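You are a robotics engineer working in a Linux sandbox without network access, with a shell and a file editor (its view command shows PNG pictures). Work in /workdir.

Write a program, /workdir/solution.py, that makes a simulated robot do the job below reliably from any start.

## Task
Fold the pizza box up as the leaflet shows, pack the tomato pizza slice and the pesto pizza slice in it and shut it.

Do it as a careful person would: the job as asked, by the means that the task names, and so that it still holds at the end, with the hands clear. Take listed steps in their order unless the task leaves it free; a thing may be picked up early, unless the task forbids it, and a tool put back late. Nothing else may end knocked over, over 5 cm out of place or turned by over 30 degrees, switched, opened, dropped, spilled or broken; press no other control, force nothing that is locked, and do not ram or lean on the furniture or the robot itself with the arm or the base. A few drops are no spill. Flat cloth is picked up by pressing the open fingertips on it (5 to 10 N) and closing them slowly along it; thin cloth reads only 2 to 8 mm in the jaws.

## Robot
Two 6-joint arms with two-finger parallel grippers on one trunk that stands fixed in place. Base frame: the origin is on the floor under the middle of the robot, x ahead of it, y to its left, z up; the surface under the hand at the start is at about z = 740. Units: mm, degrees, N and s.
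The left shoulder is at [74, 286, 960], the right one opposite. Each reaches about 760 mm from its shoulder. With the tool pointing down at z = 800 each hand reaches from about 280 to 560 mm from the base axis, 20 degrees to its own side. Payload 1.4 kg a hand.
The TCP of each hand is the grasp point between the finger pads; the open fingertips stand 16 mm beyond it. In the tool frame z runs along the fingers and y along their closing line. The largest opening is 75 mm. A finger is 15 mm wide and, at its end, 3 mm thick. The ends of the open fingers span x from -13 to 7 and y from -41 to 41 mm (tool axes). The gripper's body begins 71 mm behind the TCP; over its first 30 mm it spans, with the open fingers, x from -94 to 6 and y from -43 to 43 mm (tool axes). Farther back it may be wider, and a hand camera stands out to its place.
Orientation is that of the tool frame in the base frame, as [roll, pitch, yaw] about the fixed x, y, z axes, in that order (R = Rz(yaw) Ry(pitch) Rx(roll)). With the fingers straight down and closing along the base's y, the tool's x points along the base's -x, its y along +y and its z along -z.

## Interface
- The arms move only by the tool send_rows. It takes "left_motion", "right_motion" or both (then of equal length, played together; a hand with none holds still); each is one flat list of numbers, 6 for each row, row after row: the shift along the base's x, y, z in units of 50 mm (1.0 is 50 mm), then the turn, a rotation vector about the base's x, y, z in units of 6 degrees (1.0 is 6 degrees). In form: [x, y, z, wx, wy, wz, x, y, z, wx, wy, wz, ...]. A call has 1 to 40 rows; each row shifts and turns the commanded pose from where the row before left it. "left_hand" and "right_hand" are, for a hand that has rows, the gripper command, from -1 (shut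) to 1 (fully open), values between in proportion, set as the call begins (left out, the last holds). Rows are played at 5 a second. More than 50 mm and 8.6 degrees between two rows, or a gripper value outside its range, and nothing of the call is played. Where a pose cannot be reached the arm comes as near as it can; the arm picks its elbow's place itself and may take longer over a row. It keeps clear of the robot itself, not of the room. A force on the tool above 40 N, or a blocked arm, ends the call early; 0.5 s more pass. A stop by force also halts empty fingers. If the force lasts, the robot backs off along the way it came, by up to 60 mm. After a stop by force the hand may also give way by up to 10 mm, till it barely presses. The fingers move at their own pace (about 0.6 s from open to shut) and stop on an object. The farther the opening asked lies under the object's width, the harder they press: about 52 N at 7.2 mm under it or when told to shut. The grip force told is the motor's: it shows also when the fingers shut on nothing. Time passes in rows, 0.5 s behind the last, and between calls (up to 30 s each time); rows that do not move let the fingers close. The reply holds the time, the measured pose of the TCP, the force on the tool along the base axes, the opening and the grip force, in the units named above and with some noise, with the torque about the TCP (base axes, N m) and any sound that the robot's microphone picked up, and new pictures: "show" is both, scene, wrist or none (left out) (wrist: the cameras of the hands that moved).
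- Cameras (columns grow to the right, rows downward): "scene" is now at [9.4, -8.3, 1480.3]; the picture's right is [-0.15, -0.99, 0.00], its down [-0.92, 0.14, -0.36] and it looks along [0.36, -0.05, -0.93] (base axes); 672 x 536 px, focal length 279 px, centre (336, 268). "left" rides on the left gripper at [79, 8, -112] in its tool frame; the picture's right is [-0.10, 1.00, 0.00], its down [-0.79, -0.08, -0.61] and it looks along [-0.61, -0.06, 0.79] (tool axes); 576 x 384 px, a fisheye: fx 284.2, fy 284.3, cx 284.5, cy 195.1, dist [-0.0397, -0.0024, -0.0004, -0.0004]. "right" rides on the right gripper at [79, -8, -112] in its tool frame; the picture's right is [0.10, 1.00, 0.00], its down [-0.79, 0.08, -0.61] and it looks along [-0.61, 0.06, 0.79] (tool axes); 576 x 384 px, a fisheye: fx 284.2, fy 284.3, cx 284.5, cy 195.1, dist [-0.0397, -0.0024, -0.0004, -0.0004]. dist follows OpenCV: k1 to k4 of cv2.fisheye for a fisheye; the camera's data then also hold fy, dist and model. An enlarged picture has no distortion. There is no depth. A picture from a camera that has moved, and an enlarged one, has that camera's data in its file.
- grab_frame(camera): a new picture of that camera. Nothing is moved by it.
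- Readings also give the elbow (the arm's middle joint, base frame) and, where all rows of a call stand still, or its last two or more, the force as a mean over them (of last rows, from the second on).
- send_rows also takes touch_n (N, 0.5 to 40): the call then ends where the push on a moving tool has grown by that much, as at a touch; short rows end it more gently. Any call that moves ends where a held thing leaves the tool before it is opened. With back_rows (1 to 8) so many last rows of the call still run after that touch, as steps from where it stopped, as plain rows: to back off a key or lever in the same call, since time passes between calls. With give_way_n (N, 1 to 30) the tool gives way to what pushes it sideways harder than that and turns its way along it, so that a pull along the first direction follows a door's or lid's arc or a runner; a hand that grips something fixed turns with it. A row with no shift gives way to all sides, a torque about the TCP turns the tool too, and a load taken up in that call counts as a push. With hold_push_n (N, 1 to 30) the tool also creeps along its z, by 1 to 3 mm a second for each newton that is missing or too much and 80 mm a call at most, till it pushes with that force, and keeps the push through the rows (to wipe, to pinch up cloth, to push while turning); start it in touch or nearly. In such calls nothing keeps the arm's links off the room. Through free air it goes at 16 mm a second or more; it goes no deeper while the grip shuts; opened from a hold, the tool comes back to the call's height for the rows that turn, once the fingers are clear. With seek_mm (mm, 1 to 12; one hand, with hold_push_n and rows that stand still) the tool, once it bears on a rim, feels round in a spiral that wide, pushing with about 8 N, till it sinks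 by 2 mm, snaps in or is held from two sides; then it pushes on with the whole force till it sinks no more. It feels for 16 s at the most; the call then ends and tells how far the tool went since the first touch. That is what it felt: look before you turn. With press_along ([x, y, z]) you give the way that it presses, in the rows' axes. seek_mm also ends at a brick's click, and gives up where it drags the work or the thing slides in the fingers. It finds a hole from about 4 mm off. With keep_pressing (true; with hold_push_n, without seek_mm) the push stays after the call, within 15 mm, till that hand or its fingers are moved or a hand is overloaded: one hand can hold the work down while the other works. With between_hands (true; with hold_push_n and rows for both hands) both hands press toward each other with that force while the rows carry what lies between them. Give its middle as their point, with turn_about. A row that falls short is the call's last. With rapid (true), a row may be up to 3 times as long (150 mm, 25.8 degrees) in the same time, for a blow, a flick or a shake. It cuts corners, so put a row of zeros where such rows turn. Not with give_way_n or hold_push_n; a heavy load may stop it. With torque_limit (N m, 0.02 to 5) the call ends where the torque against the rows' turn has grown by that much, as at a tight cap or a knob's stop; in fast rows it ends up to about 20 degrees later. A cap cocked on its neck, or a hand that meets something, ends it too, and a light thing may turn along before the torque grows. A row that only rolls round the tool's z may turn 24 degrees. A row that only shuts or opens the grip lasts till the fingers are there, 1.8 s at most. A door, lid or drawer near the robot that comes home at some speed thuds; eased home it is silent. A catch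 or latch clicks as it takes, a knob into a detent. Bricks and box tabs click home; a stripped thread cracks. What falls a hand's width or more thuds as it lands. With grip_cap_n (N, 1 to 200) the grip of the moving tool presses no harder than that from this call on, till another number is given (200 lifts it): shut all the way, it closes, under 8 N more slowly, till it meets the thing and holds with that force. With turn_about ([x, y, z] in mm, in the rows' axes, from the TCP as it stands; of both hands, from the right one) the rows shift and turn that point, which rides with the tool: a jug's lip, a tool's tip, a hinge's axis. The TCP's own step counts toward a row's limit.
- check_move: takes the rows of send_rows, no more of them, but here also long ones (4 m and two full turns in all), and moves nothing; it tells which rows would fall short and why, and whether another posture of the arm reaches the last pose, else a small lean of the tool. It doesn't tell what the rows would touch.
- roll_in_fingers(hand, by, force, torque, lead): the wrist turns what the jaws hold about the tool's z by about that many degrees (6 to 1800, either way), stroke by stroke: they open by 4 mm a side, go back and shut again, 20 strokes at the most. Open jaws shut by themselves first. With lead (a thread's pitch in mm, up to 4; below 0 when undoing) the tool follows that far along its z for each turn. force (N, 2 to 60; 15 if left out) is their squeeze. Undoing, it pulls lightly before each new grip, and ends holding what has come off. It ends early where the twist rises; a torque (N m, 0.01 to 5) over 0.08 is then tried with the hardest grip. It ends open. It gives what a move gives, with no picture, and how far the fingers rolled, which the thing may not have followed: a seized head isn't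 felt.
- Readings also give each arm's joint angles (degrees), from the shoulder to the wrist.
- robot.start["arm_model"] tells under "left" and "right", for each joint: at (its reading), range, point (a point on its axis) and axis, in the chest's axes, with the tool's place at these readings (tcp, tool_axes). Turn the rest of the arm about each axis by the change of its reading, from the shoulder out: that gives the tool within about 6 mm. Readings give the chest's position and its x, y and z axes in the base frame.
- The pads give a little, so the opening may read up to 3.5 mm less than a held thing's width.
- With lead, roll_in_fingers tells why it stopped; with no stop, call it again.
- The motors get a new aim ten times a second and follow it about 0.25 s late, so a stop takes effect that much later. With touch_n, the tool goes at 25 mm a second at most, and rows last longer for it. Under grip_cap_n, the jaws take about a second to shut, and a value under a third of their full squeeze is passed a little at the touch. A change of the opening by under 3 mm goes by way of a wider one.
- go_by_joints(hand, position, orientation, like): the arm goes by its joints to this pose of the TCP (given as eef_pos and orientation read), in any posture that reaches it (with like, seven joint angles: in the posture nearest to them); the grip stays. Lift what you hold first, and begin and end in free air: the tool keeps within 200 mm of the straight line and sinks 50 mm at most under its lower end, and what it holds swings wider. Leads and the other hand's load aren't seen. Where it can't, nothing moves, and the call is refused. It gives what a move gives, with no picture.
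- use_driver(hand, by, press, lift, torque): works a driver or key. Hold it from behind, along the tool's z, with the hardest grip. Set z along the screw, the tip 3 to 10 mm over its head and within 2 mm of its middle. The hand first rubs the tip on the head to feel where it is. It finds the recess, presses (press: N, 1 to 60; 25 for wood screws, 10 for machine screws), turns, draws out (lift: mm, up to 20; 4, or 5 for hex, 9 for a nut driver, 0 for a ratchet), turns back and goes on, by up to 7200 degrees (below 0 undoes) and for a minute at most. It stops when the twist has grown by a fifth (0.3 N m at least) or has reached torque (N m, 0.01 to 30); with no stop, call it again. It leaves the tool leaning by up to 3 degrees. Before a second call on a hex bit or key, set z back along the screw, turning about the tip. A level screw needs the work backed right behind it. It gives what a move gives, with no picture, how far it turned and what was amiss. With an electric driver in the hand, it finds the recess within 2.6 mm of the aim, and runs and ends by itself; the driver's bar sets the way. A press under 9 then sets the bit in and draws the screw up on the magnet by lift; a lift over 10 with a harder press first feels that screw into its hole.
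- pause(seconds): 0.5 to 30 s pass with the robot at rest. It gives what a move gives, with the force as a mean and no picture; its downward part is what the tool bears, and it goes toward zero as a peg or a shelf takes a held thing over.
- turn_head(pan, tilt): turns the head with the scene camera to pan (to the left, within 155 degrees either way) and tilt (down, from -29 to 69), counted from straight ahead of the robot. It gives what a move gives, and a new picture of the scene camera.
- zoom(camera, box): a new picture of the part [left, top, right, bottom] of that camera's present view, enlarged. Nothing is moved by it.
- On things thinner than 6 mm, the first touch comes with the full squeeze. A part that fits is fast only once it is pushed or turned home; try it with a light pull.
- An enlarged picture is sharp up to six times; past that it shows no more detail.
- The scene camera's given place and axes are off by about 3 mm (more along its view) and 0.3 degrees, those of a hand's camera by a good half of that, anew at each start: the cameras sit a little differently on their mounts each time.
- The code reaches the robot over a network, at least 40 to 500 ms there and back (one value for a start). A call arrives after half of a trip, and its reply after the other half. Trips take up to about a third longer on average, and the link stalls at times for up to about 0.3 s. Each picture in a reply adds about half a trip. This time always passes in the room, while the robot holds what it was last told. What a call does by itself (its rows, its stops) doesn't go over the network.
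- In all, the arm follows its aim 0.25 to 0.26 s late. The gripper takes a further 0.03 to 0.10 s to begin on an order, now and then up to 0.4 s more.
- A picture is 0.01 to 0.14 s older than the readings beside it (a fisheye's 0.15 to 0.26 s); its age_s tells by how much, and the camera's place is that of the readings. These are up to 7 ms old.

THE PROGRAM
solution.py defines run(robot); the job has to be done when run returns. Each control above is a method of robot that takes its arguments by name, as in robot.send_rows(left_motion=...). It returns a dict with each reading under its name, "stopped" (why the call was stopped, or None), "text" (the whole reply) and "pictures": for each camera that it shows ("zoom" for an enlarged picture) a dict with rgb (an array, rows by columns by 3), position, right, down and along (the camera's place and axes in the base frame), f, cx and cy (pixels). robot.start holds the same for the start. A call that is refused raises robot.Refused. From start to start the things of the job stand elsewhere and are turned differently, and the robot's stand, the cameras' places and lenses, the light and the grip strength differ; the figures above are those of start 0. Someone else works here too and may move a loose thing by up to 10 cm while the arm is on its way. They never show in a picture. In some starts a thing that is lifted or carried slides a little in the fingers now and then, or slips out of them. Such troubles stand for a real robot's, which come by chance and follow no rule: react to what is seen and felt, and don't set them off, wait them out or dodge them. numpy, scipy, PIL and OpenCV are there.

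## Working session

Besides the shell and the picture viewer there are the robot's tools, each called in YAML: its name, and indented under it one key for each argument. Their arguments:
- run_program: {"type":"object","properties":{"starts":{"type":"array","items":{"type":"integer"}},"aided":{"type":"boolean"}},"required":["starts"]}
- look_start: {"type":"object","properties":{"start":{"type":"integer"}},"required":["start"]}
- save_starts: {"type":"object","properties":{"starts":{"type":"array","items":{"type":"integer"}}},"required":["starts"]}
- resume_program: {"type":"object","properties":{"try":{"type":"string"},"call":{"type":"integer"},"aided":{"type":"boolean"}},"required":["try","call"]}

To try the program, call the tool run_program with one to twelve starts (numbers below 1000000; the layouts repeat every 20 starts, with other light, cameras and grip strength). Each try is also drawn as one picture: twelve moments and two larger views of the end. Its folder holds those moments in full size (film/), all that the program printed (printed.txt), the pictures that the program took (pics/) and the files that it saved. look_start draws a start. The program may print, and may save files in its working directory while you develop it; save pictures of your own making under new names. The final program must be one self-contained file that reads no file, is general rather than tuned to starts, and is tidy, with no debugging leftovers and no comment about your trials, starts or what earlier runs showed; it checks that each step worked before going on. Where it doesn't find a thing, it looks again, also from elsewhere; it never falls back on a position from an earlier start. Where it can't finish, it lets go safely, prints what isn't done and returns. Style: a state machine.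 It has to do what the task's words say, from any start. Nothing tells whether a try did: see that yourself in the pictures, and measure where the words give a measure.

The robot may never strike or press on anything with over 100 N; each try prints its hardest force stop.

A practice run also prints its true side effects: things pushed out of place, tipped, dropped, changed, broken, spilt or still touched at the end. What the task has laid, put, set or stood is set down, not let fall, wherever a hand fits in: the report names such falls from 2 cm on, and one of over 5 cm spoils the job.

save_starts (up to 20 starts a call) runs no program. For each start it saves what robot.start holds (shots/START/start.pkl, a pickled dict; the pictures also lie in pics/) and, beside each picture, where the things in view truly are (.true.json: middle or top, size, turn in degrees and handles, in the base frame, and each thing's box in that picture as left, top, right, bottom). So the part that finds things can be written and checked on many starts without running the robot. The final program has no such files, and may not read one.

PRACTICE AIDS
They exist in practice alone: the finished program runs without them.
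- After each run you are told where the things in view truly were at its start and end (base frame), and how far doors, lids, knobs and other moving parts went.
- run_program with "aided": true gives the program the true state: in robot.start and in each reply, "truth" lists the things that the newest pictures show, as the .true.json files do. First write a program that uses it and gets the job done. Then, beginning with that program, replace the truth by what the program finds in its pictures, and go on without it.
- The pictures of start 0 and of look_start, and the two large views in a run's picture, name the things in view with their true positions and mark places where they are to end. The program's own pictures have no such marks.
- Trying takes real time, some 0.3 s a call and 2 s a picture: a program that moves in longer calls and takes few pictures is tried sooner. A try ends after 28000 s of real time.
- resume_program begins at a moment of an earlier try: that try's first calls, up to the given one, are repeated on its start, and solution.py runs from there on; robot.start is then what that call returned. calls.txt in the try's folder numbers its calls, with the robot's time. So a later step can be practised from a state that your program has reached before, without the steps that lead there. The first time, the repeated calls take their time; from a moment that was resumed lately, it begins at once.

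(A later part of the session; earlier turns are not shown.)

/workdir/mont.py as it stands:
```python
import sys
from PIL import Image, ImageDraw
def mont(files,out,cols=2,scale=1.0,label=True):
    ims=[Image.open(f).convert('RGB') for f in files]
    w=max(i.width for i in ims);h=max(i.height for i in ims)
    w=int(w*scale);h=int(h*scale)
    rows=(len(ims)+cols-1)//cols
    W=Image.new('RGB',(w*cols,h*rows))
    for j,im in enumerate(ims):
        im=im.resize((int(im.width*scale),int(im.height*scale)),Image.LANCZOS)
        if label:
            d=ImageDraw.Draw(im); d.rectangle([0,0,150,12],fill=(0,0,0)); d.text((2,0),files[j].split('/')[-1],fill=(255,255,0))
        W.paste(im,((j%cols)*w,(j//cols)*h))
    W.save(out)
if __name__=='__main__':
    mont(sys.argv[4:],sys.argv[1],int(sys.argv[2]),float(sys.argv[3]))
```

```bash
cd /workdir && ls && cat b.sh && cat dev/lib0.py && cat dev/model.py
```

```text
b.sh
dev
geo.py
mont.py
pics
rect.py
runs
shots
solution.py
start0
cat dev/lib0.py dev/model.py dev/track0.py dev/${1:-e1}.py > solution.py
import numpy as np, cv2, time, pickle
from scipy.spatial.transform import Rotation as Rot
np.set_printoptions(precision=1,suppress=True,linewidth=200)
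def rotv(v): return Rot.from_rotvec(np.radians(v)).as_matrix()
def logr(R): return np.degrees(Rot.from_matrix(R).as_rotvec())
def rpy(a): return Rot.from_euler('xyz',a,degrees=True).as_matrix()
def unit(v): v=np.asarray(v,float); return v/np.linalg.norm(v)
DOWN=np.diag([-1.,1,-1])
def proj(c,P):
    d=np.asarray(P,float)-c['position']; x=d@c['right']; y=d@c['down']; z=d@c['along']
    if c.get('model')=='fisheye':
        r=np.hypot(x,y)+1e-9; th=np.arctan2(r,z); k=c['dist']
        td=th*(1+k[0]*th**2+k[1]*th**4+k[2]*th**6+k[3]*th**8)
        return np.stack([c['f']*td*x/r+c['cx'],c['fy']*td*y/r+c['cy']],-1)
    return np.stack([c['f']*x/z+c['cx'],c['f']*y/z+c['cy']],-1)
class Kin:
    def __init__(s,m,chest=(0,0,960)):
        i=[0,1,3,4,5,6]
        s.q0=np.array(m['at'])[i]; s.ax=np.array([unit(m['axis'][k]) for k in i]); s.pt=np.array(m['point'])[i]+chest
        s.lim=np.array(m['range'])[i]; s.p0=np.array(m['tcp'])+chest
        U,_,V=np.linalg.svd(np.array(m['tool_axes']).T); s.R0=U@V
        s.K=[np.array([[0,-a[2],a[1]],[a[2],0,-a[0]],[-a[1],a[0],0]]) for a in s.ax]; s.K2=[k@k for k in s.K]
    def fk(s,q,full=False):
        R=np.eye(3); t=np.zeros(3); A=[];P=[]
        d=np.radians(q-s.q0)
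        for k in range(6):
            A.append(R@s.ax[k]); P.append(R@s.pt[k]+t)
            E=np.eye(3)+np.sin(d[k])*s.K[k]+(1-np.cos(d[k]))*s.K2[k]
            t=t+R@(s.pt[k]-E@s.pt[k]); R=R@E
        p=R@s.p0+t; R=R@s.R0
        if full: return p,R,np.array(A),np.array(P)
        return p,R
    def jac(s,q):
        p,R,A,P=s.fk(q,True); return p,R,np.vstack([np.cross(A,p-P).T,A.T*200])
    def ik(s,p,R,q,n=40,margin=0):
        q=np.array(q,float)
        for _ in range(n):
            a,B,J=s.jac(q); e=np.r_[p-a,np.radians(logr(R@B.T))*200]
            if np.abs(e).max()<0.05: break
            dq=np.degrees(np.linalg.solve(J.T@J+25*np.eye(6),J.T@e)); m=np.abs(dq).max()
            q=np.clip(q+dq*min(1,20/m),s.lim[:,0]+margin,s.lim[:,1]-margin)
        return q,np.linalg.norm(e)
class Bot:
    def __init__(s,robot):
        s.r=robot; s.last=dict(robot.start); s.cmd={h:s.pose(h) for h in('left','right')}
    def pose(s,h): return np.array(s.last[h+'_eef_pos']),rpy(s.last[h+'_orientation'])
    def q(s,h): return np.array(s.last[h+'_joint angles'])[[0,1,3,4,5,6]]
    def F(s,h): return np.array(s.last[h+'_wrist_force'])
    def take(s,r):
        s.last.update(r)
        for l in r['text'].split('\n'):
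            if not l.startswith(('time_s','left_','right_','chest','head pan','left joints allow','right joints allow')): print('  NOTE',l)
        return r
    def rows(s,h,way,step=30,ang=6):
        p,R=s.cmd[h]; out=[]
        for p1,R1 in way:
            p1=np.asarray(p1,float); w=logr(R1@R.T); n=max(1,int(np.ceil(max(np.linalg.norm(p1-p)/step,np.linalg.norm(w)/ang))))
            out+=[np.r_[(p1-p)/n/50,w/n/6]]*n; p,R=p1,R1
        s.cmd[h]=(p,R); return out
    def go(s,step=30,ang=6,still=0,**k):
        rows={h:s.rows(h,k.pop(h),step,ang) for h in('left','right') if h in k}
        n=max(len(v) for v in rows.values())+still
        for h in rows: rows[h]+=[np.zeros(6)]*(n-len(rows[h]))
        for i in range(0,n,40):
            r=s.take(s.r.send_rows(**{h+'_motion':[float(x) for x in np.ravel(v[i:i+40])] for h,v in rows.items()},**k))
            if r['stopped']: break
        return r
    def show(s,h,tag=''):
        p,R=s.pose(h); c,C=s.cmd[h]
        print(tag,h,'t',s.last['time_s'],'p',p,'err',p-c,logr(R@C.T),'F',s.F(h),'w',s.last[h+'_grip_width'])
    def zoom(s,P,half):
        c=s.scene; u=proj(c,P); hh=half*536/672
        return s.r.zoom(camera='scene',box=[float(x) for x in (max(0,u[0]-half),max(0,u[1]-hh),min(672,u[0]+half),min(536,u[1]+hh))])['pictures']['zoom']
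_log=open('log.txt','w')
def print(*a):
    _log.write(' '.join(str(x) for x in a)+'\n'); _log.flush()
def frame(z,x):
    z=unit(z); x=np.asarray(x,float); x=unit(x-z*(x@z)); return np.stack([x,np.cross(z,x),z],1)
def truth(r): return {t['name'].replace('pizza box ','').replace('pizza box','box'):t for t in r.get('truth',[])}
def angles(r):
    T=truth(r); b=T.get('box',{})
    return str((b.get('centre'),b.get('yaw'),b.get('tilt')))+' '+', '.join('%s %d'%(n,t['now']) for n,t in sorted(T.items()) if 'now' in t and abs(t['now'])>0.5)
def touch(b,h,d,n=3,dist=30,step=3):
    p,R=b.cmd[h]; e=p-b.pose(h)[0]
    r=b.go(**{h:[(p+unit(d)*dist,R)]},step=step,touch_n=n)
    if r['stopped']: b.cmd[h]=(b.pose(h)[0],R)
    b.show(h,'touch'); return r
TIP=np.array([0,0,16.])
from scipy import ndimage
HALF=1.5
def mirror(P): return [(-x,y) for x,y in P[::-1]]
def both(P): return P+mirror(P)
_side=[(81.5,-83.2),(118,-83.2),(118,83.2),(81.5,83.2)]
_fear=[(84,-83.2),(84,-129.3),(106.5,-129.3),(116.2,-110),(116.2,-83.2)]
_bear=[(84,83.2),(116.2,83.2),(116.2,108),(106.5,127.6),(84,127.6)]
_wing=[(77,130),(82,131),(88,135),(95,143.5),(106,161.5),(106,268.8),(77,280)]
# name: parent, point on hinge, hinge axis, outline (counter-clockwise)
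PANELS={
 'base':(None,None,None,both([(81.5,-86.6),(81.5,86.6)])),
 'side+':('base',(81.5,0),(0,-1),_side),'side-':('base',(-81.5,0),(0,1),mirror(_side)),
 'fear+':('side+',(0,-83.2),(-1,0),_fear),'fear-':('side-',(0,-83.2),(-1,0),mirror(_fear)),
 'bear+':('side+',(0,83.2),(1,0),_bear),'bear-':('side-',(0,83.2),(1,0),mirror(_bear)),
 'front':('base',(0,-86.6),(-1,0),both([(82.5,-123.7),(82.5,-91),(81,-86.6)])),
 'top':('front',(0,-123.7),(-1,0),both([(78,-130.5),(78,-123.7)])),
 'inner':('top',(0,-130.5),(-1,0),both([(26,-164),(28,-167),(60,-167),(62,-164),(75,-164),(78,-130.5)])),
 'back':('base',(0,86.6),(1,0),both([(81,86.6),(81,123.7)])),
 'lid':('back',(0,123.7),(1,0),both([(77,123.7),(77,286.9)])),
 'wing+':('lid',(77,0),(0,-1),_wing),'wing-':('lid',(-77,0),(0,1),mirror(_wing)),
 'flap':('lid',(0,286.9),(1,0),both([(71.5,286.9),(60.3,315.5)])),
}
SLOTS=[[(26,-81.7),(26,-77),(62.5,-77),(62.5,-81.7)]]; SLOTS.append(mirror(SLOTS[0]))
def inside(P,poly):
    P=np.asarray(P); x,y=P[...,0],P[...,1]; r=np.zeros(x.shape,bool)
    for (a,b),(c,d) in zip(poly,poly[1:]+poly[:1]):
        if b!=d: r^=((b>y)!=(d>y))&(x<(c-a)*(y-b)/(d-b)+a)
    return r
def on_blank(P):
    r=np.zeros(np.shape(P)[:-1],bool)
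    for v in PANELS.values(): r|=inside(P,v[3])
    for s in SLOTS: r&=~inside(P,s)
    return r
def samples(gap=4):
    out=[]
    for name,poly in [(n,v[3]) for n,v in PANELS.items()]+[('base',s) for s in SLOTS]:
        for k,(a,b) in enumerate(zip(poly,poly[1:]+poly[:1])):
            a=np.array(a,float);b=np.array(b,float); L=np.linalg.norm(b-a); t=(b-a)/L; nrm=np.array([t[1],-t[0]])
            if L<4.5: continue
            n=max(1,int((L-2)/gap))
            for s in (np.arange(n)+.5)/n*(L-2)+1: out.append((name,tuple(a)+tuple(b),a+t*s,t,nrm))
    return out
```

```bash
cd /workdir && cat dev/track0.py && cat dev/e1.py && ls runs start0 start0/pics shots/0 shots/0/pics
```

```text
S=samples(); P=np.array([s[2] for s in S]); N=np.array([s[4] for s in S]); Tn=np.array([s[3] for s in S])
keep=~on_blank(P+N*1.0)&~on_blank(P+N*3.5); S=[s for s,k in zip(S,keep) if k]; P,N,Tn=P[keep],N[keep],Tn[keep]
zz=lambda A,v:np.c_[A,np.full(len(A),v)]
def track(c,R,t,reach=(30,16,8,4,3,3),prior=(30,6),dof=None):
    """R,t: box frame in camera's base frame"""
    im=c['rgb'].astype(np.float32); im=cv2.GaussianBlur(im,(0,0),0.8)
    f=im[...,0]-im[...,1]; lum=im.max(2); H,Wd=f.shape
    R0,t0=R.copy(),t.copy(); piv=c['position']+c['along']*150
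    for r in reach:
      cam=R.T@(c['position']-t)
      facing=((cam[:2]-P)*N).sum(1)>0
      X=zz(P,np.where(facing,-HALF,HALF)); Xw=X@R.T+t
      u=proj(c,Xw); tg=proj(c,Xw+zz(Tn,0)@R.T*.5)-u; n=np.c_[tg[:,1],-tg[:,0]]; n/=np.linalg.norm(n,axis=1)[:,None]+1e-9
      n*=np.sign(((proj(c,Xw+zz(N,0)@R.T*.5)-u)*n).sum(1))[:,None]
      s=np.arange(-r-3,r+3.1,.5); U=(u[:,None]+n[:,None]*s[None,:,None]).astype(np.float32)
      pr=cv2.remap(f,U[...,0],U[...,1],cv2.INTER_LINEAR,borderMode=cv2.BORDER_REPLICATE); L=cv2.remap(lum,U[...,0],U[...,1],cv2.INTER_LINEAR,borderValue=0)
      g=pr[:,:-12]-pr[:,12:]; g1=pr[:,4:-8]-pr[:,8:-4]; Lm=np.minimum(L[:,:-12],L[:,12:])
      sc=np.where((Lm>55)&(pr[:,12:]<0)&(pr[:,:-12]>3),g1,0); k=np.clip(sc.argmax(1),1,sc.shape[1]-2); i=np.arange(len(k))
      a,b_,c_=g1[i,k-1],g1[i,k],g1[i,k+1]; d=s[6:-6][k]+.5*np.clip(.5*(a-c_)/np.minimum(a-2*b_+c_,-1e-6),-1,1)
      ok=(sc[i,k]>5)&(g[i,k]>14)&((Xw-c['position'])@c['along']>20)&(u[:,0]>3)&(u[:,0]<Wd-3)&(u[:,1]>3)&(u[:,1]<H-3)
      goal=(u*n).sum(1)+d
      for it in range(4):
        Xw=X@R.T+t; u=proj(c,Xw); e=goal-(u*n).sum(1)
        G=np.stack([((proj(c,Xw+v*.1)-u)*n).sum(1)*10 for v in np.eye(3)],1)
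        J=np.c_[G,np.cross(Xw-piv,G)*np.pi/180]
        sg=max(.5,r/4/(1+it*.5)); w=ok/(1+(e/sg)**2)**2/sg**2*np.where(facing,.3,1)
        dR=R@R0.T; x0=np.r_[dR@(piv-t0)+t-piv,logr(dR)]; Pm=np.diag([prior[0]**-2.]*3+[prior[1]**-2.]*3)*5
        A=J.T@(J*w[:,None])+Pm; dx=np.linalg.solve(A,J.T@(w*e)-Pm@x0)
        E=rotv(dx[3:]); R=E@R; t=E@(t-piv)+piv+dx[:3]
    good=ok&(np.abs(e)<1)
    return R,t,dict(e=e,ok=ok,good=good,u=u,cov=np.linalg.inv(A)*2,mm=e/np.abs((G*(zz(N,0)@R.T)).sum(1)),facing=facing)
def finger_fit(c,p,R,width,G=(3,7.1,.2,-.25,15.8)):
    lum=cv2.GaussianBlur(c['rgb'].astype(np.float32).mean(2),(0,0),.6); g=width/2
    X=[];N=[];grp=[]
    for s in(-1,1):
        for f in np.linspace(0.05,1,10):
            X.append([6,s*(g+G[0]+(G[1]-G[0])*f),15-23*f]);N.append([0,s,0]);grp.append((0,f))
            X.append([-6-16*f,s*(g+G[2]+(G[3]-G[2])*f),15-23*f]);N.append([0,-s,0]);grp.append((1,f))
        for y in(1.2,1.5,1.8): X.append([6,s*(g+y),G[4]]);N.append([0,0,1]);grp.append((2,0))
    X=np.array(X);N=np.array(N,float);grp=np.array(grp);d=np.zeros(3)
    T=np.where(grp[:,:1]==0,[0,0,-23.]+N*(G[1]-G[0]),np.where(grp[:,:1]==1,[-16,0,-23.],[0,1.,0]))
    pr=lambda Y:proj(c,p+(Y+d)@R.T)
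    for r in(12,6,3,2):
        u=pr(X); t=pr(X+T*.02)-u; n=np.c_[t[:,1],-t[:,0]]; n/=np.linalg.norm(n,axis=1)[:,None]; n*=np.sign(((pr(X+N*.5)-u)*n).sum(1))[:,None]
        s=np.arange(-r-1,r+1.1,.25); U=(u[:,None]+n[:,None]*s[None,:,None]).astype(np.float32)
        L=cv2.remap(lum,U[...,0],U[...,1],cv2.INTER_LINEAR); gr=(L[:,8:]-L[:,:-8])*(L[:,:-8]<90); k=gr.argmax(1); i=np.arange(len(k))
        w=np.maximum(gr-gr[i,k][:,None]*.6,0)*(np.abs(np.arange(gr.shape[1])-k[:,None])<8); off=(w*s[4:-4]).sum(1)/(w.sum(1)+1e-9); ok=gr[i,k]>10
        J=np.stack([((pr(X+v*.1)-u)*n).sum(1)*10 for v in np.eye(3)],1); x=np.zeros(3)
        for it in range(5):
            e=off-J@x; wt=ok/(1+(e/max(.4,r/3/(1+it)))**2)
            x=np.linalg.solve(J.T@(J*wt[:,None])+np.eye(3)*.02,J.T@(wt*off)-.02*d)
        d=d+x
    e=(off-J@x)/np.abs((J*N).sum(1))
    return d,e,ok,grp
KQ=np.array([80,80,80,10,10,10.])
class Exp(Bot):
    """poses in the box frame (z above the table), of the fingertip centre"""
    def __init__(s,robot,box=None):
        super().__init__(robot); s.scene=robot.start['pictures'].get('scene')
        s.r0=robot.grab_frame(camera='scene'); s.scene=s.r0['pictures']['scene']
        if box is None: T=truth(s.r0)['box']; box=T['centre'][:2]+[T['yaw']]
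        s.o=np.array([box[0],box[1],740.]); s.B=rotv([0,0,box[2]])
        s.c={h:(np.zeros(3),np.eye(3)) for h in s.cmd}
        if 'arm_model' in robot.start:
            s.am=robot.start['arm_model']; s.mount={h:finger_fit(robot.start['pictures'][h],*s.pose(h),s.last[h+'_grip_width'])[0] for h in s.cmd}
        s.K={h:Kin(s.am[h]) for h in s.cmd}
    def true(s,h,pose=None):
        p,R=pose or s.pose(h); dp,E=s.c[h]; R=s.B.T@E@R; return s.B.T@(p+dp-s.o)+R@TIP,R
    def raw(s,h,t,R):
        dp,E=s.c[h]; return s.o+s.B@(np.asarray(t,float)-R@TIP)-dp,E.T@s.B@R
    def loaded(s,h,t,R,F=None,at=TIP):
        p,Rr=s.raw(h,t,R); K=s.K[h]; q,e=K.ik(p,Rr,s.q(h))
        if e>1: print('UNREACH',h,t,e,q)
        if F is None: return p,Rr
        a,B,A,P=K.fk(q,True); tau=np.cross(A,a+B@at-P)@(s.B@np.array(F,float))/1000
        a1,B1=K.fk(q+np.degrees(tau/KQ)); return p+a1-a,B1@B.T@Rr
    def force(s,h):
        K=s.K[h]; q,_=K.ik(*s.pose(h),s.q(h)); qc,_=K.ik(*s.cmd[h],q); a,B,A,P=K.fk(q,True)
        J=np.cross(A,a+B@TIP-P)/1000; w=1/np.array([.3,.5,.4,.06,.06,.06])
        return s.B.T@np.linalg.lstsq(J*w[:,None],w*KQ*np.radians(qc-q),rcond=None)[0]
    def aim(s,h): return s.true(h,s.cmd[h])
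    def mv(s,**k):
        for h in('left','right'):
            if h in k: k[h]=[s.loaded(h,*w) for w in k[h]]
        return s.go(**k)
    def see(s,h,r=None,keep=True,tag=''):
        r=r or s.go(**{h:[s.cmd[h]]},show='wrist'); c=r['pictures'][h]; p,Rt=s.pose(h); dp,E=s.c[h]; t0=s.o+[0,0,1.5]
        R,t,I=track(c,E.T@s.B,E.T@(t0-p-dp)+p,reach=(30,16,8,4,3,3))
        E=s.B@R.T; old=s.c[h]; s.c[h]=(E@(p+Rt@s.mount[h]-t)+t0-p,E); tt,RR=s.true(h)
        print(tag,'see',h[0],'tip',tt,'n',I['good'].sum(),'push',s.force(h),angles(r))
        if not keep: s.c[h]=old
        return tt,RR
    def st(s,h,tag=''):
        print(tag,h[0],'tip',s.true(h)[0],'push',s.force(h),'w',s.last[h+'_grip_width'])
    def put(s,h,t,R,n=2,**k):
        s.mv(**{h:[(t,R)]},**k)
        for i in range(n):
            a,A=s.aim(h); b,Bm=s.true(h); s.mv(**{h:[(a+(t-b)*.8,R)]})
def ori(yaw=0,az=0,tilt=0):
    """fingers lean by tilt so that the tip points toward azimuth az; tool x points to azimuth yaw+180"""
    return rotv(tilt*np.array([np.sin(np.radians(az)),-np.cos(np.radians(az)),0]))@rotv([0,0,yaw])@DOWN
def run(robot):
    b=Exp(robot,(356,120,.8)); h='left'; y=0
    grip=lambda w:2*w/75-1
    R0=ori(90); s=np.sign(R0[0,1])   # tool +y*s points outward (+x)
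    roll=lambda a:rotv([0,-a,0])@R0
    def pose(xi,w,a,F,frac=1):
        R=roll(a); return (np.array([xi,y,3.])+R@[0,s*w/2,0],R,F,np.array([0,-s*w/2*frac,16]))
    w=75
    b.mv(left=[([80,y,100],ori(45)),([86,y,40],roll(-2.5))],left_hand=grip(w)); b.see(h)
    b.mv(left=[([86,y,4],roll(-2.5))]); b.see(h)
    b.mv(left=[pose(48.5,w,-2.5,[-2,0,-25],.8)],step=8); b.see(h)
    r=b.mv(left=[pose(48.5,w,-2.5,[-4,0,-25],.85)],left_hand=-1,grip_cap_n=20,still=5,show='wrist'); b.see(h,r); b.st(h); print(b.last['left_grasp_force'])
    for a in (4,8,11,14,18,22,26):
        w=b.last['left_grip_width']; t,R=b.true(h); xi=(t-R@[0,s*w/2,0])[0]
        if w<40: break
        r=b.mv(left=[pose(xi,w,a,[-5,0,-23],1.15)],step=20,show='both'); b.st(h,a); print('   xi %.1f'%xi,logr(b.true(h)[1]@R0.T),b.last['left_grasp_force'],angles(r))
    w=b.last['left_grip_width']
    b.mv(left=[pose(xi,w,a,[0,0,-3])],left_hand=1,still=3)
    r=b.mv(left=[([xi+40,y,70],roll(10))],step=10,show='both'); print(angles(r))
    robot.pause(seconds=10); print(angles(robot.grab_frame(camera='scene')))
runs:
002_start6
003_start6
004_start6
005_start6
006_start6
006_start9
007_start6
008_start6
009_start6
010_start6
011_start6
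012_start6
013_start6
014_start6

shots/0:
pics
start.pkl

shots/0/pics:
000_left.json
000_left.png
000_left.true.json
000_right.json
000_right.png
000_right.true.json
000_scene.json
000_scene.png
000_scene.true.json

start0:
pics

start0/pics:
000_left.json
000_left.png
000_right.json
000_right.png
000_scene.json
000_scene.png
```

View /workdir/start0/pics/000_scene.png

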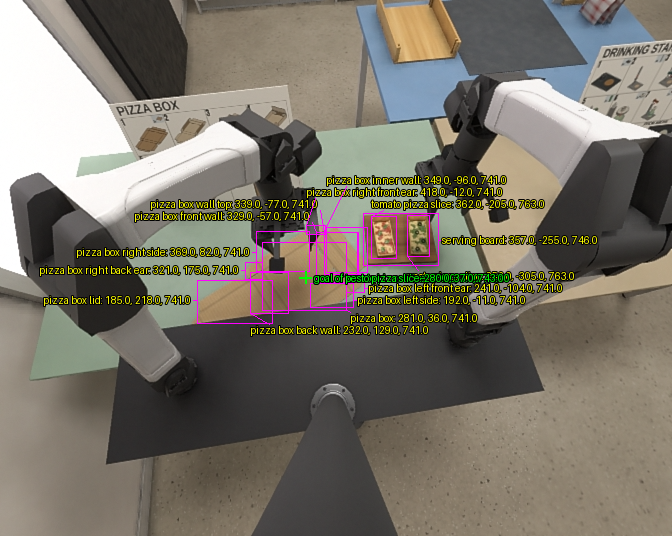

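```bash
cd /workdir && ls runs/014_start6 runs/014_start6/* | head -60; cat runs/014_start6/log.txt; cat runs/014_start6/printed.txt; ls pics; cat shots/0/pics/000_scene.true.json | head -c 5000
```

```text
runs/014_start6/calls.txt
runs/014_start6/film.png
runs/014_start6/log.txt
runs/014_start6/printed.txt
runs/014_start6/solution.py

runs/014_start6:
calls.txt
film
film.png
log.txt
pics
printed.txt
solution.py

runs/014_start6/film:
00_0s.png
01_0s.png
02_5s.png
03_11s.png
04_16s.png
05_18s.png
06_22s.png
07_24s.png
08_29s.png
09_40s.png
10_40s.png
11_40s.png

runs/014_start6/pics:
000_left.json
000_left.png
000_right.json
000_right.png
000_scene.json
000_scene.png
001_scene.json
001_scene.png
004_left.json
004_left.png
006_left.json
006_left.png
009_left.json
009_left.png
010_left.json
010_left.png
011_left.json
011_left.png
011_scene.json
011_scene.png
012_left.json
012_left.png
012_scene.json
012_scene.png
013_left.json
013_left.png
013_scene.json
013_scene.png
014_left.json
014_left.png
 see l tip [86.2  3.2 40.7] n 172 push [ 0.1 -0.1 -0.4] ([356.0, 120.0, 741.0], 1.0, 0) 
 see l tip [86.6  0.7  6.3] n 170 push [ 0.1 -0.4 -1. ] ([356.0, 120.0, 741.0], 1.0, 0) 
 see l tip [84.7  3.5  1.3] n 165 push [  0.4  -0.1 -23.8] ([356.0, 120.0, 741.0], 1.0, 0) 
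 see l tip [84.2  3.7  1.3] n 155 push [ -1.1  -0.6 -25.7] ([359.0, 120.0, 741.0], 1.0, 0) 
 l tip [84.2  3.7  1.3] push [ -1.1  -0.6 -25.7] w 66.7
16.0
4 l tip [82.2  2.7  4.7] push [ -1.7  -0.4 -24.1] w 66.2
   xi 50.9 [ 0.2 -3.9 -0.8] 15.6 ([359.0, 120.0, 741.0], 1.0, 0) right side 11
8 l tip [81.3  3.1  6.5] push [ -1.7  -0.5 -24.2] w 65.4
   xi 49.2 [ 0.4 -7.9 -0.9] 16.3 ([359.0, 120.0, 741.0], 1.0, 0) right side 19
11 l tip [80.  3.  8.] push [ -1.8  -0.5 -24. ] w 64.8
   xi 48.9 [  0.5 -10.9  -0.9] 16.3 ([359.0, 120.0, 741.0], 1.0, 0) right side 24
14 l tip [81.9  2.7  9.1] push [ -2.6  -0.2 -22.2] w 58.7
   xi 48.2 [  0.8 -14.8  -0.5] 12.2 ([358.0, 120.0, 741.0], 1.0, 0) right side 29
  NOTE stops so far: 1
  NOTE stopped in row 1 (left hand): the arm was blocked (hand on something outside); the commanded pose is now the measured one
18 l tip [92.1 -3.9 16.1] push [ -3.4   0.5 -21.9] w 36.7
   xi 53.6 [ -1.  -20.5   0.3] 0.0 ([360.0, 120.0, 741.0], 1.0, 0) right side 10
  NOTE stops so far: 1
  NOTE stops so far: 1
([360.0, 117.0, 741.0], 1.0, 0) right side 10
([360.0, 117.0, 741.0], 1.0, 0) right side 10
{"time_s": 0.0, "things": [{"name": "pizza box", "centre": [281.0, 36.0, 741.0], "size": [163.0, 173.0, 3.0], "yaw": 28.0, "tilt": 0, "foot_top_z": [740.0, 743.0], "box": [262, 242, 346, 310]}, {"name": "tomato pizza slice", "centre": [362.0, -205.0, 763.0], "size": [125.0, 52.0, 22.0], "yaw": 177.0, "tilt": 0, "foot_top_z": [752.0, 773.0], "box": [371, 216, 396, 258]}, {"name": "pizza box inside", "top": [280.0, 37.0, 743.0], "size": [136.0, 136.0], "yaw": 28.0}, {"name": "pesto pizza slice", "centre": [352.0, -305.0, 763.0], "size": [125.0, 52.0, 22.0], "yaw": 170.0, "tilt": 0, "foot_top_z": [752.0, 773.0], "box": [407, 215, 429, 256]}, {"name": "serving board",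 "centre": [357.0, -255.0, 746.0], "size": [160.0, 200.0, 12.0], "yaw": 174.0, "tilt": 0, "foot_top_z": [740.0, 752.0], "box": [363, 213, 438, 265]}, {"name": "pizza box left side", "centre": [192.0, -11.0, 741.0], "moves": "turns", "axis": [-0.46, 0.89, 0.0], "pivot": [208.0, -2.0, 741.0], "now": 0.0, "shut_open": [90.0, 0.0], "box": [310, 283, 353, 307]}, {"name": "pizza box back wall", "centre": [232.0, 129.0, 741.0], "moves": "turns", "axis": [0.89, 0.46, 0.0], "pivot": [240.0, 113.0, 741.0], "now": -0.0, "shut_open": [90.0, 0.0], "box": [250, 272, 288, 313]}, {"name": "pizza box right side", "centre": [369.0, 82.0, 741.0], "moves": "turns", "axis": [0.46, -0.89, 0.0], "pivot": [353.0, 74.0, 741.0], "now": 0.0, "shut_open": [90.0, 0.0], "box": [256, 231, 309, 271]}, {"name": "pizza box front wall", "centre": [329.0, -57.0, 741.0], "moves": "turns", "axis": [-0.89, -0.46, 0.0], "pivot": [321.0, -41.0, 741.0], "now": -0.0, "shut_open": [90.0, 0.0], "box": [316, 232, 357, 282]}, {"name": "pizza box left back ear", "centre": [144.0, 82.0, 741.0], "handles": [[143.0, 99.0, 741.0]], "moves": "turns", "axis": [0.89, 0.46, 0.0], "pivot": [153.0, 63.0, 741.0], "now": 0.0, "shut_open": [90.0, 0.0]}, {"name": "pizza box wall top", "centre": [339.0, -77.0, 741.0], "moves": "turns", "axis": [-0.89, -0.46, 0.0], "pivot": [338.0, -74.0, 741.0], "now": 0.0, "shut_open": [90.0, 0.0], "box": [324, 232, 358, 274]}, {"name": "pizza box right back ear", "centre": [321.0, 175.0, 741.0], "handles": [[310.0, 186.0, 741.0]], "moves": "turns", "axis": [0.89, 0.46, 0.0], "pivot": [331.0, 156.0, 741.0], "now": 0.0, "shut_open": [90.0, 0.0], "box": [245, 262, 262, 279]}, {"name": "pizza box left front ear", "centre": [241.0, -104.0, 741.0], "handles": [[256.0, -116.0, 741.0]], "moves": "turns",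 "axis": [-0.89, -0.46, 0.0], "pivot": [230.0, -85.0, 741.0], "now": 0.0, "shut_open": [90.0, 0.0], "box": [346, 274, 364, 292]}, {"name": "pizza box right front ear", "centre": [418.0, -12.0, 741.0], "handles": [[422.0, -29.0, 741.0]], "moves": "turns", "axis": [-0.89, -0.46, 0.0], "pivot": [408.0, 9.0, 741.0], "now": 0.0, "shut_open": [90.0, 0.0], "box": [306, 225, 325, 234]}, {"name": "pizza box inner wall", "centre": [349.0, -96.0, 741.0], "handles": [[354.0, -105.0, 741.0]], "moves": "turns", "axis": [-0.89, -0.46, 0.0], "pivot": [341.0, -80.0, 741.0], "now": 0.0, "shut_open": [90.0, 0.0], "box": [326, 227, 367, 272]}, {"name": "pizza box lid", "centre": [185.0, 218.0, 741.0], "moves": "turns", "axis": [0.89, 0.46, 0.0], "pivot": [223.0, 145.0, 741.0], "now": 0.0, "shut_open": [90.0, 0.0], "box": [197, 280, 272, 323]}]}
```

```bash
cd /workdir && ls pics runs/00[2-5]*/ runs/002_start6/pics; ls *.png /tmp/*.png 2>/dev/null
```

```text
pics:

runs/002_start6/:
calls.txt
film
film.png
pics
printed.txt
solution.py

runs/002_start6/pics:
000_left.json
000_left.png
000_right.json
000_right.png
000_scene.json
000_scene.png
001_zoom.json
001_zoom.png
002_zoom.json
002_zoom.png
003_zoom.json
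003_zoom.png
004_zoom.json
004_zoom.png
005_zoom.json
005_zoom.png
006_zoom.json
006_zoom.png
007_zoom.json
007_zoom.png
008_zoom.json
008_zoom.png
009_zoom.json
009_zoom.png

runs/003_start6/:
calls.txt
film
film.png
pics
printed.txt
solution.py

runs/004_start6/:
calls.txt
film
film.png
log.txt
pics
printed.txt
solution.py

runs/005_start6/:
calls.txt
film
film.png
log.txt
pics
printed.txt
solution.py
/tmp/a.png
/tmp/b.png
/tmp/m0.png
/tmp/m1.png
```

View /workdir/runs/014_start6/film.png

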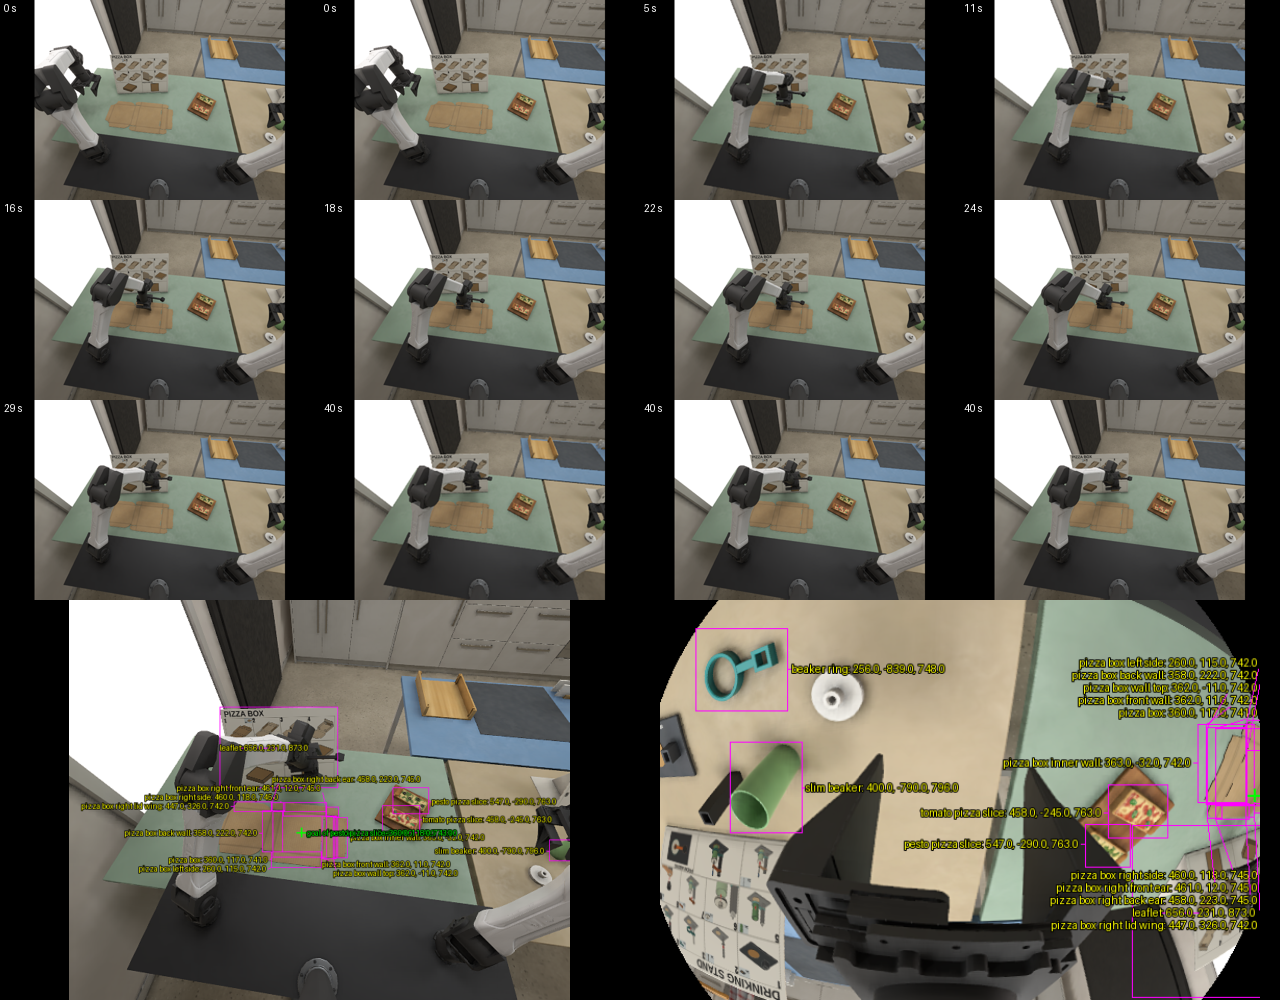

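```bash
cd /workdir && python3 mont.py /tmp/m0.png 3 0.6 runs/002_start6/pics/00[1-9]_zoom.png
```

```text
(no output)
```

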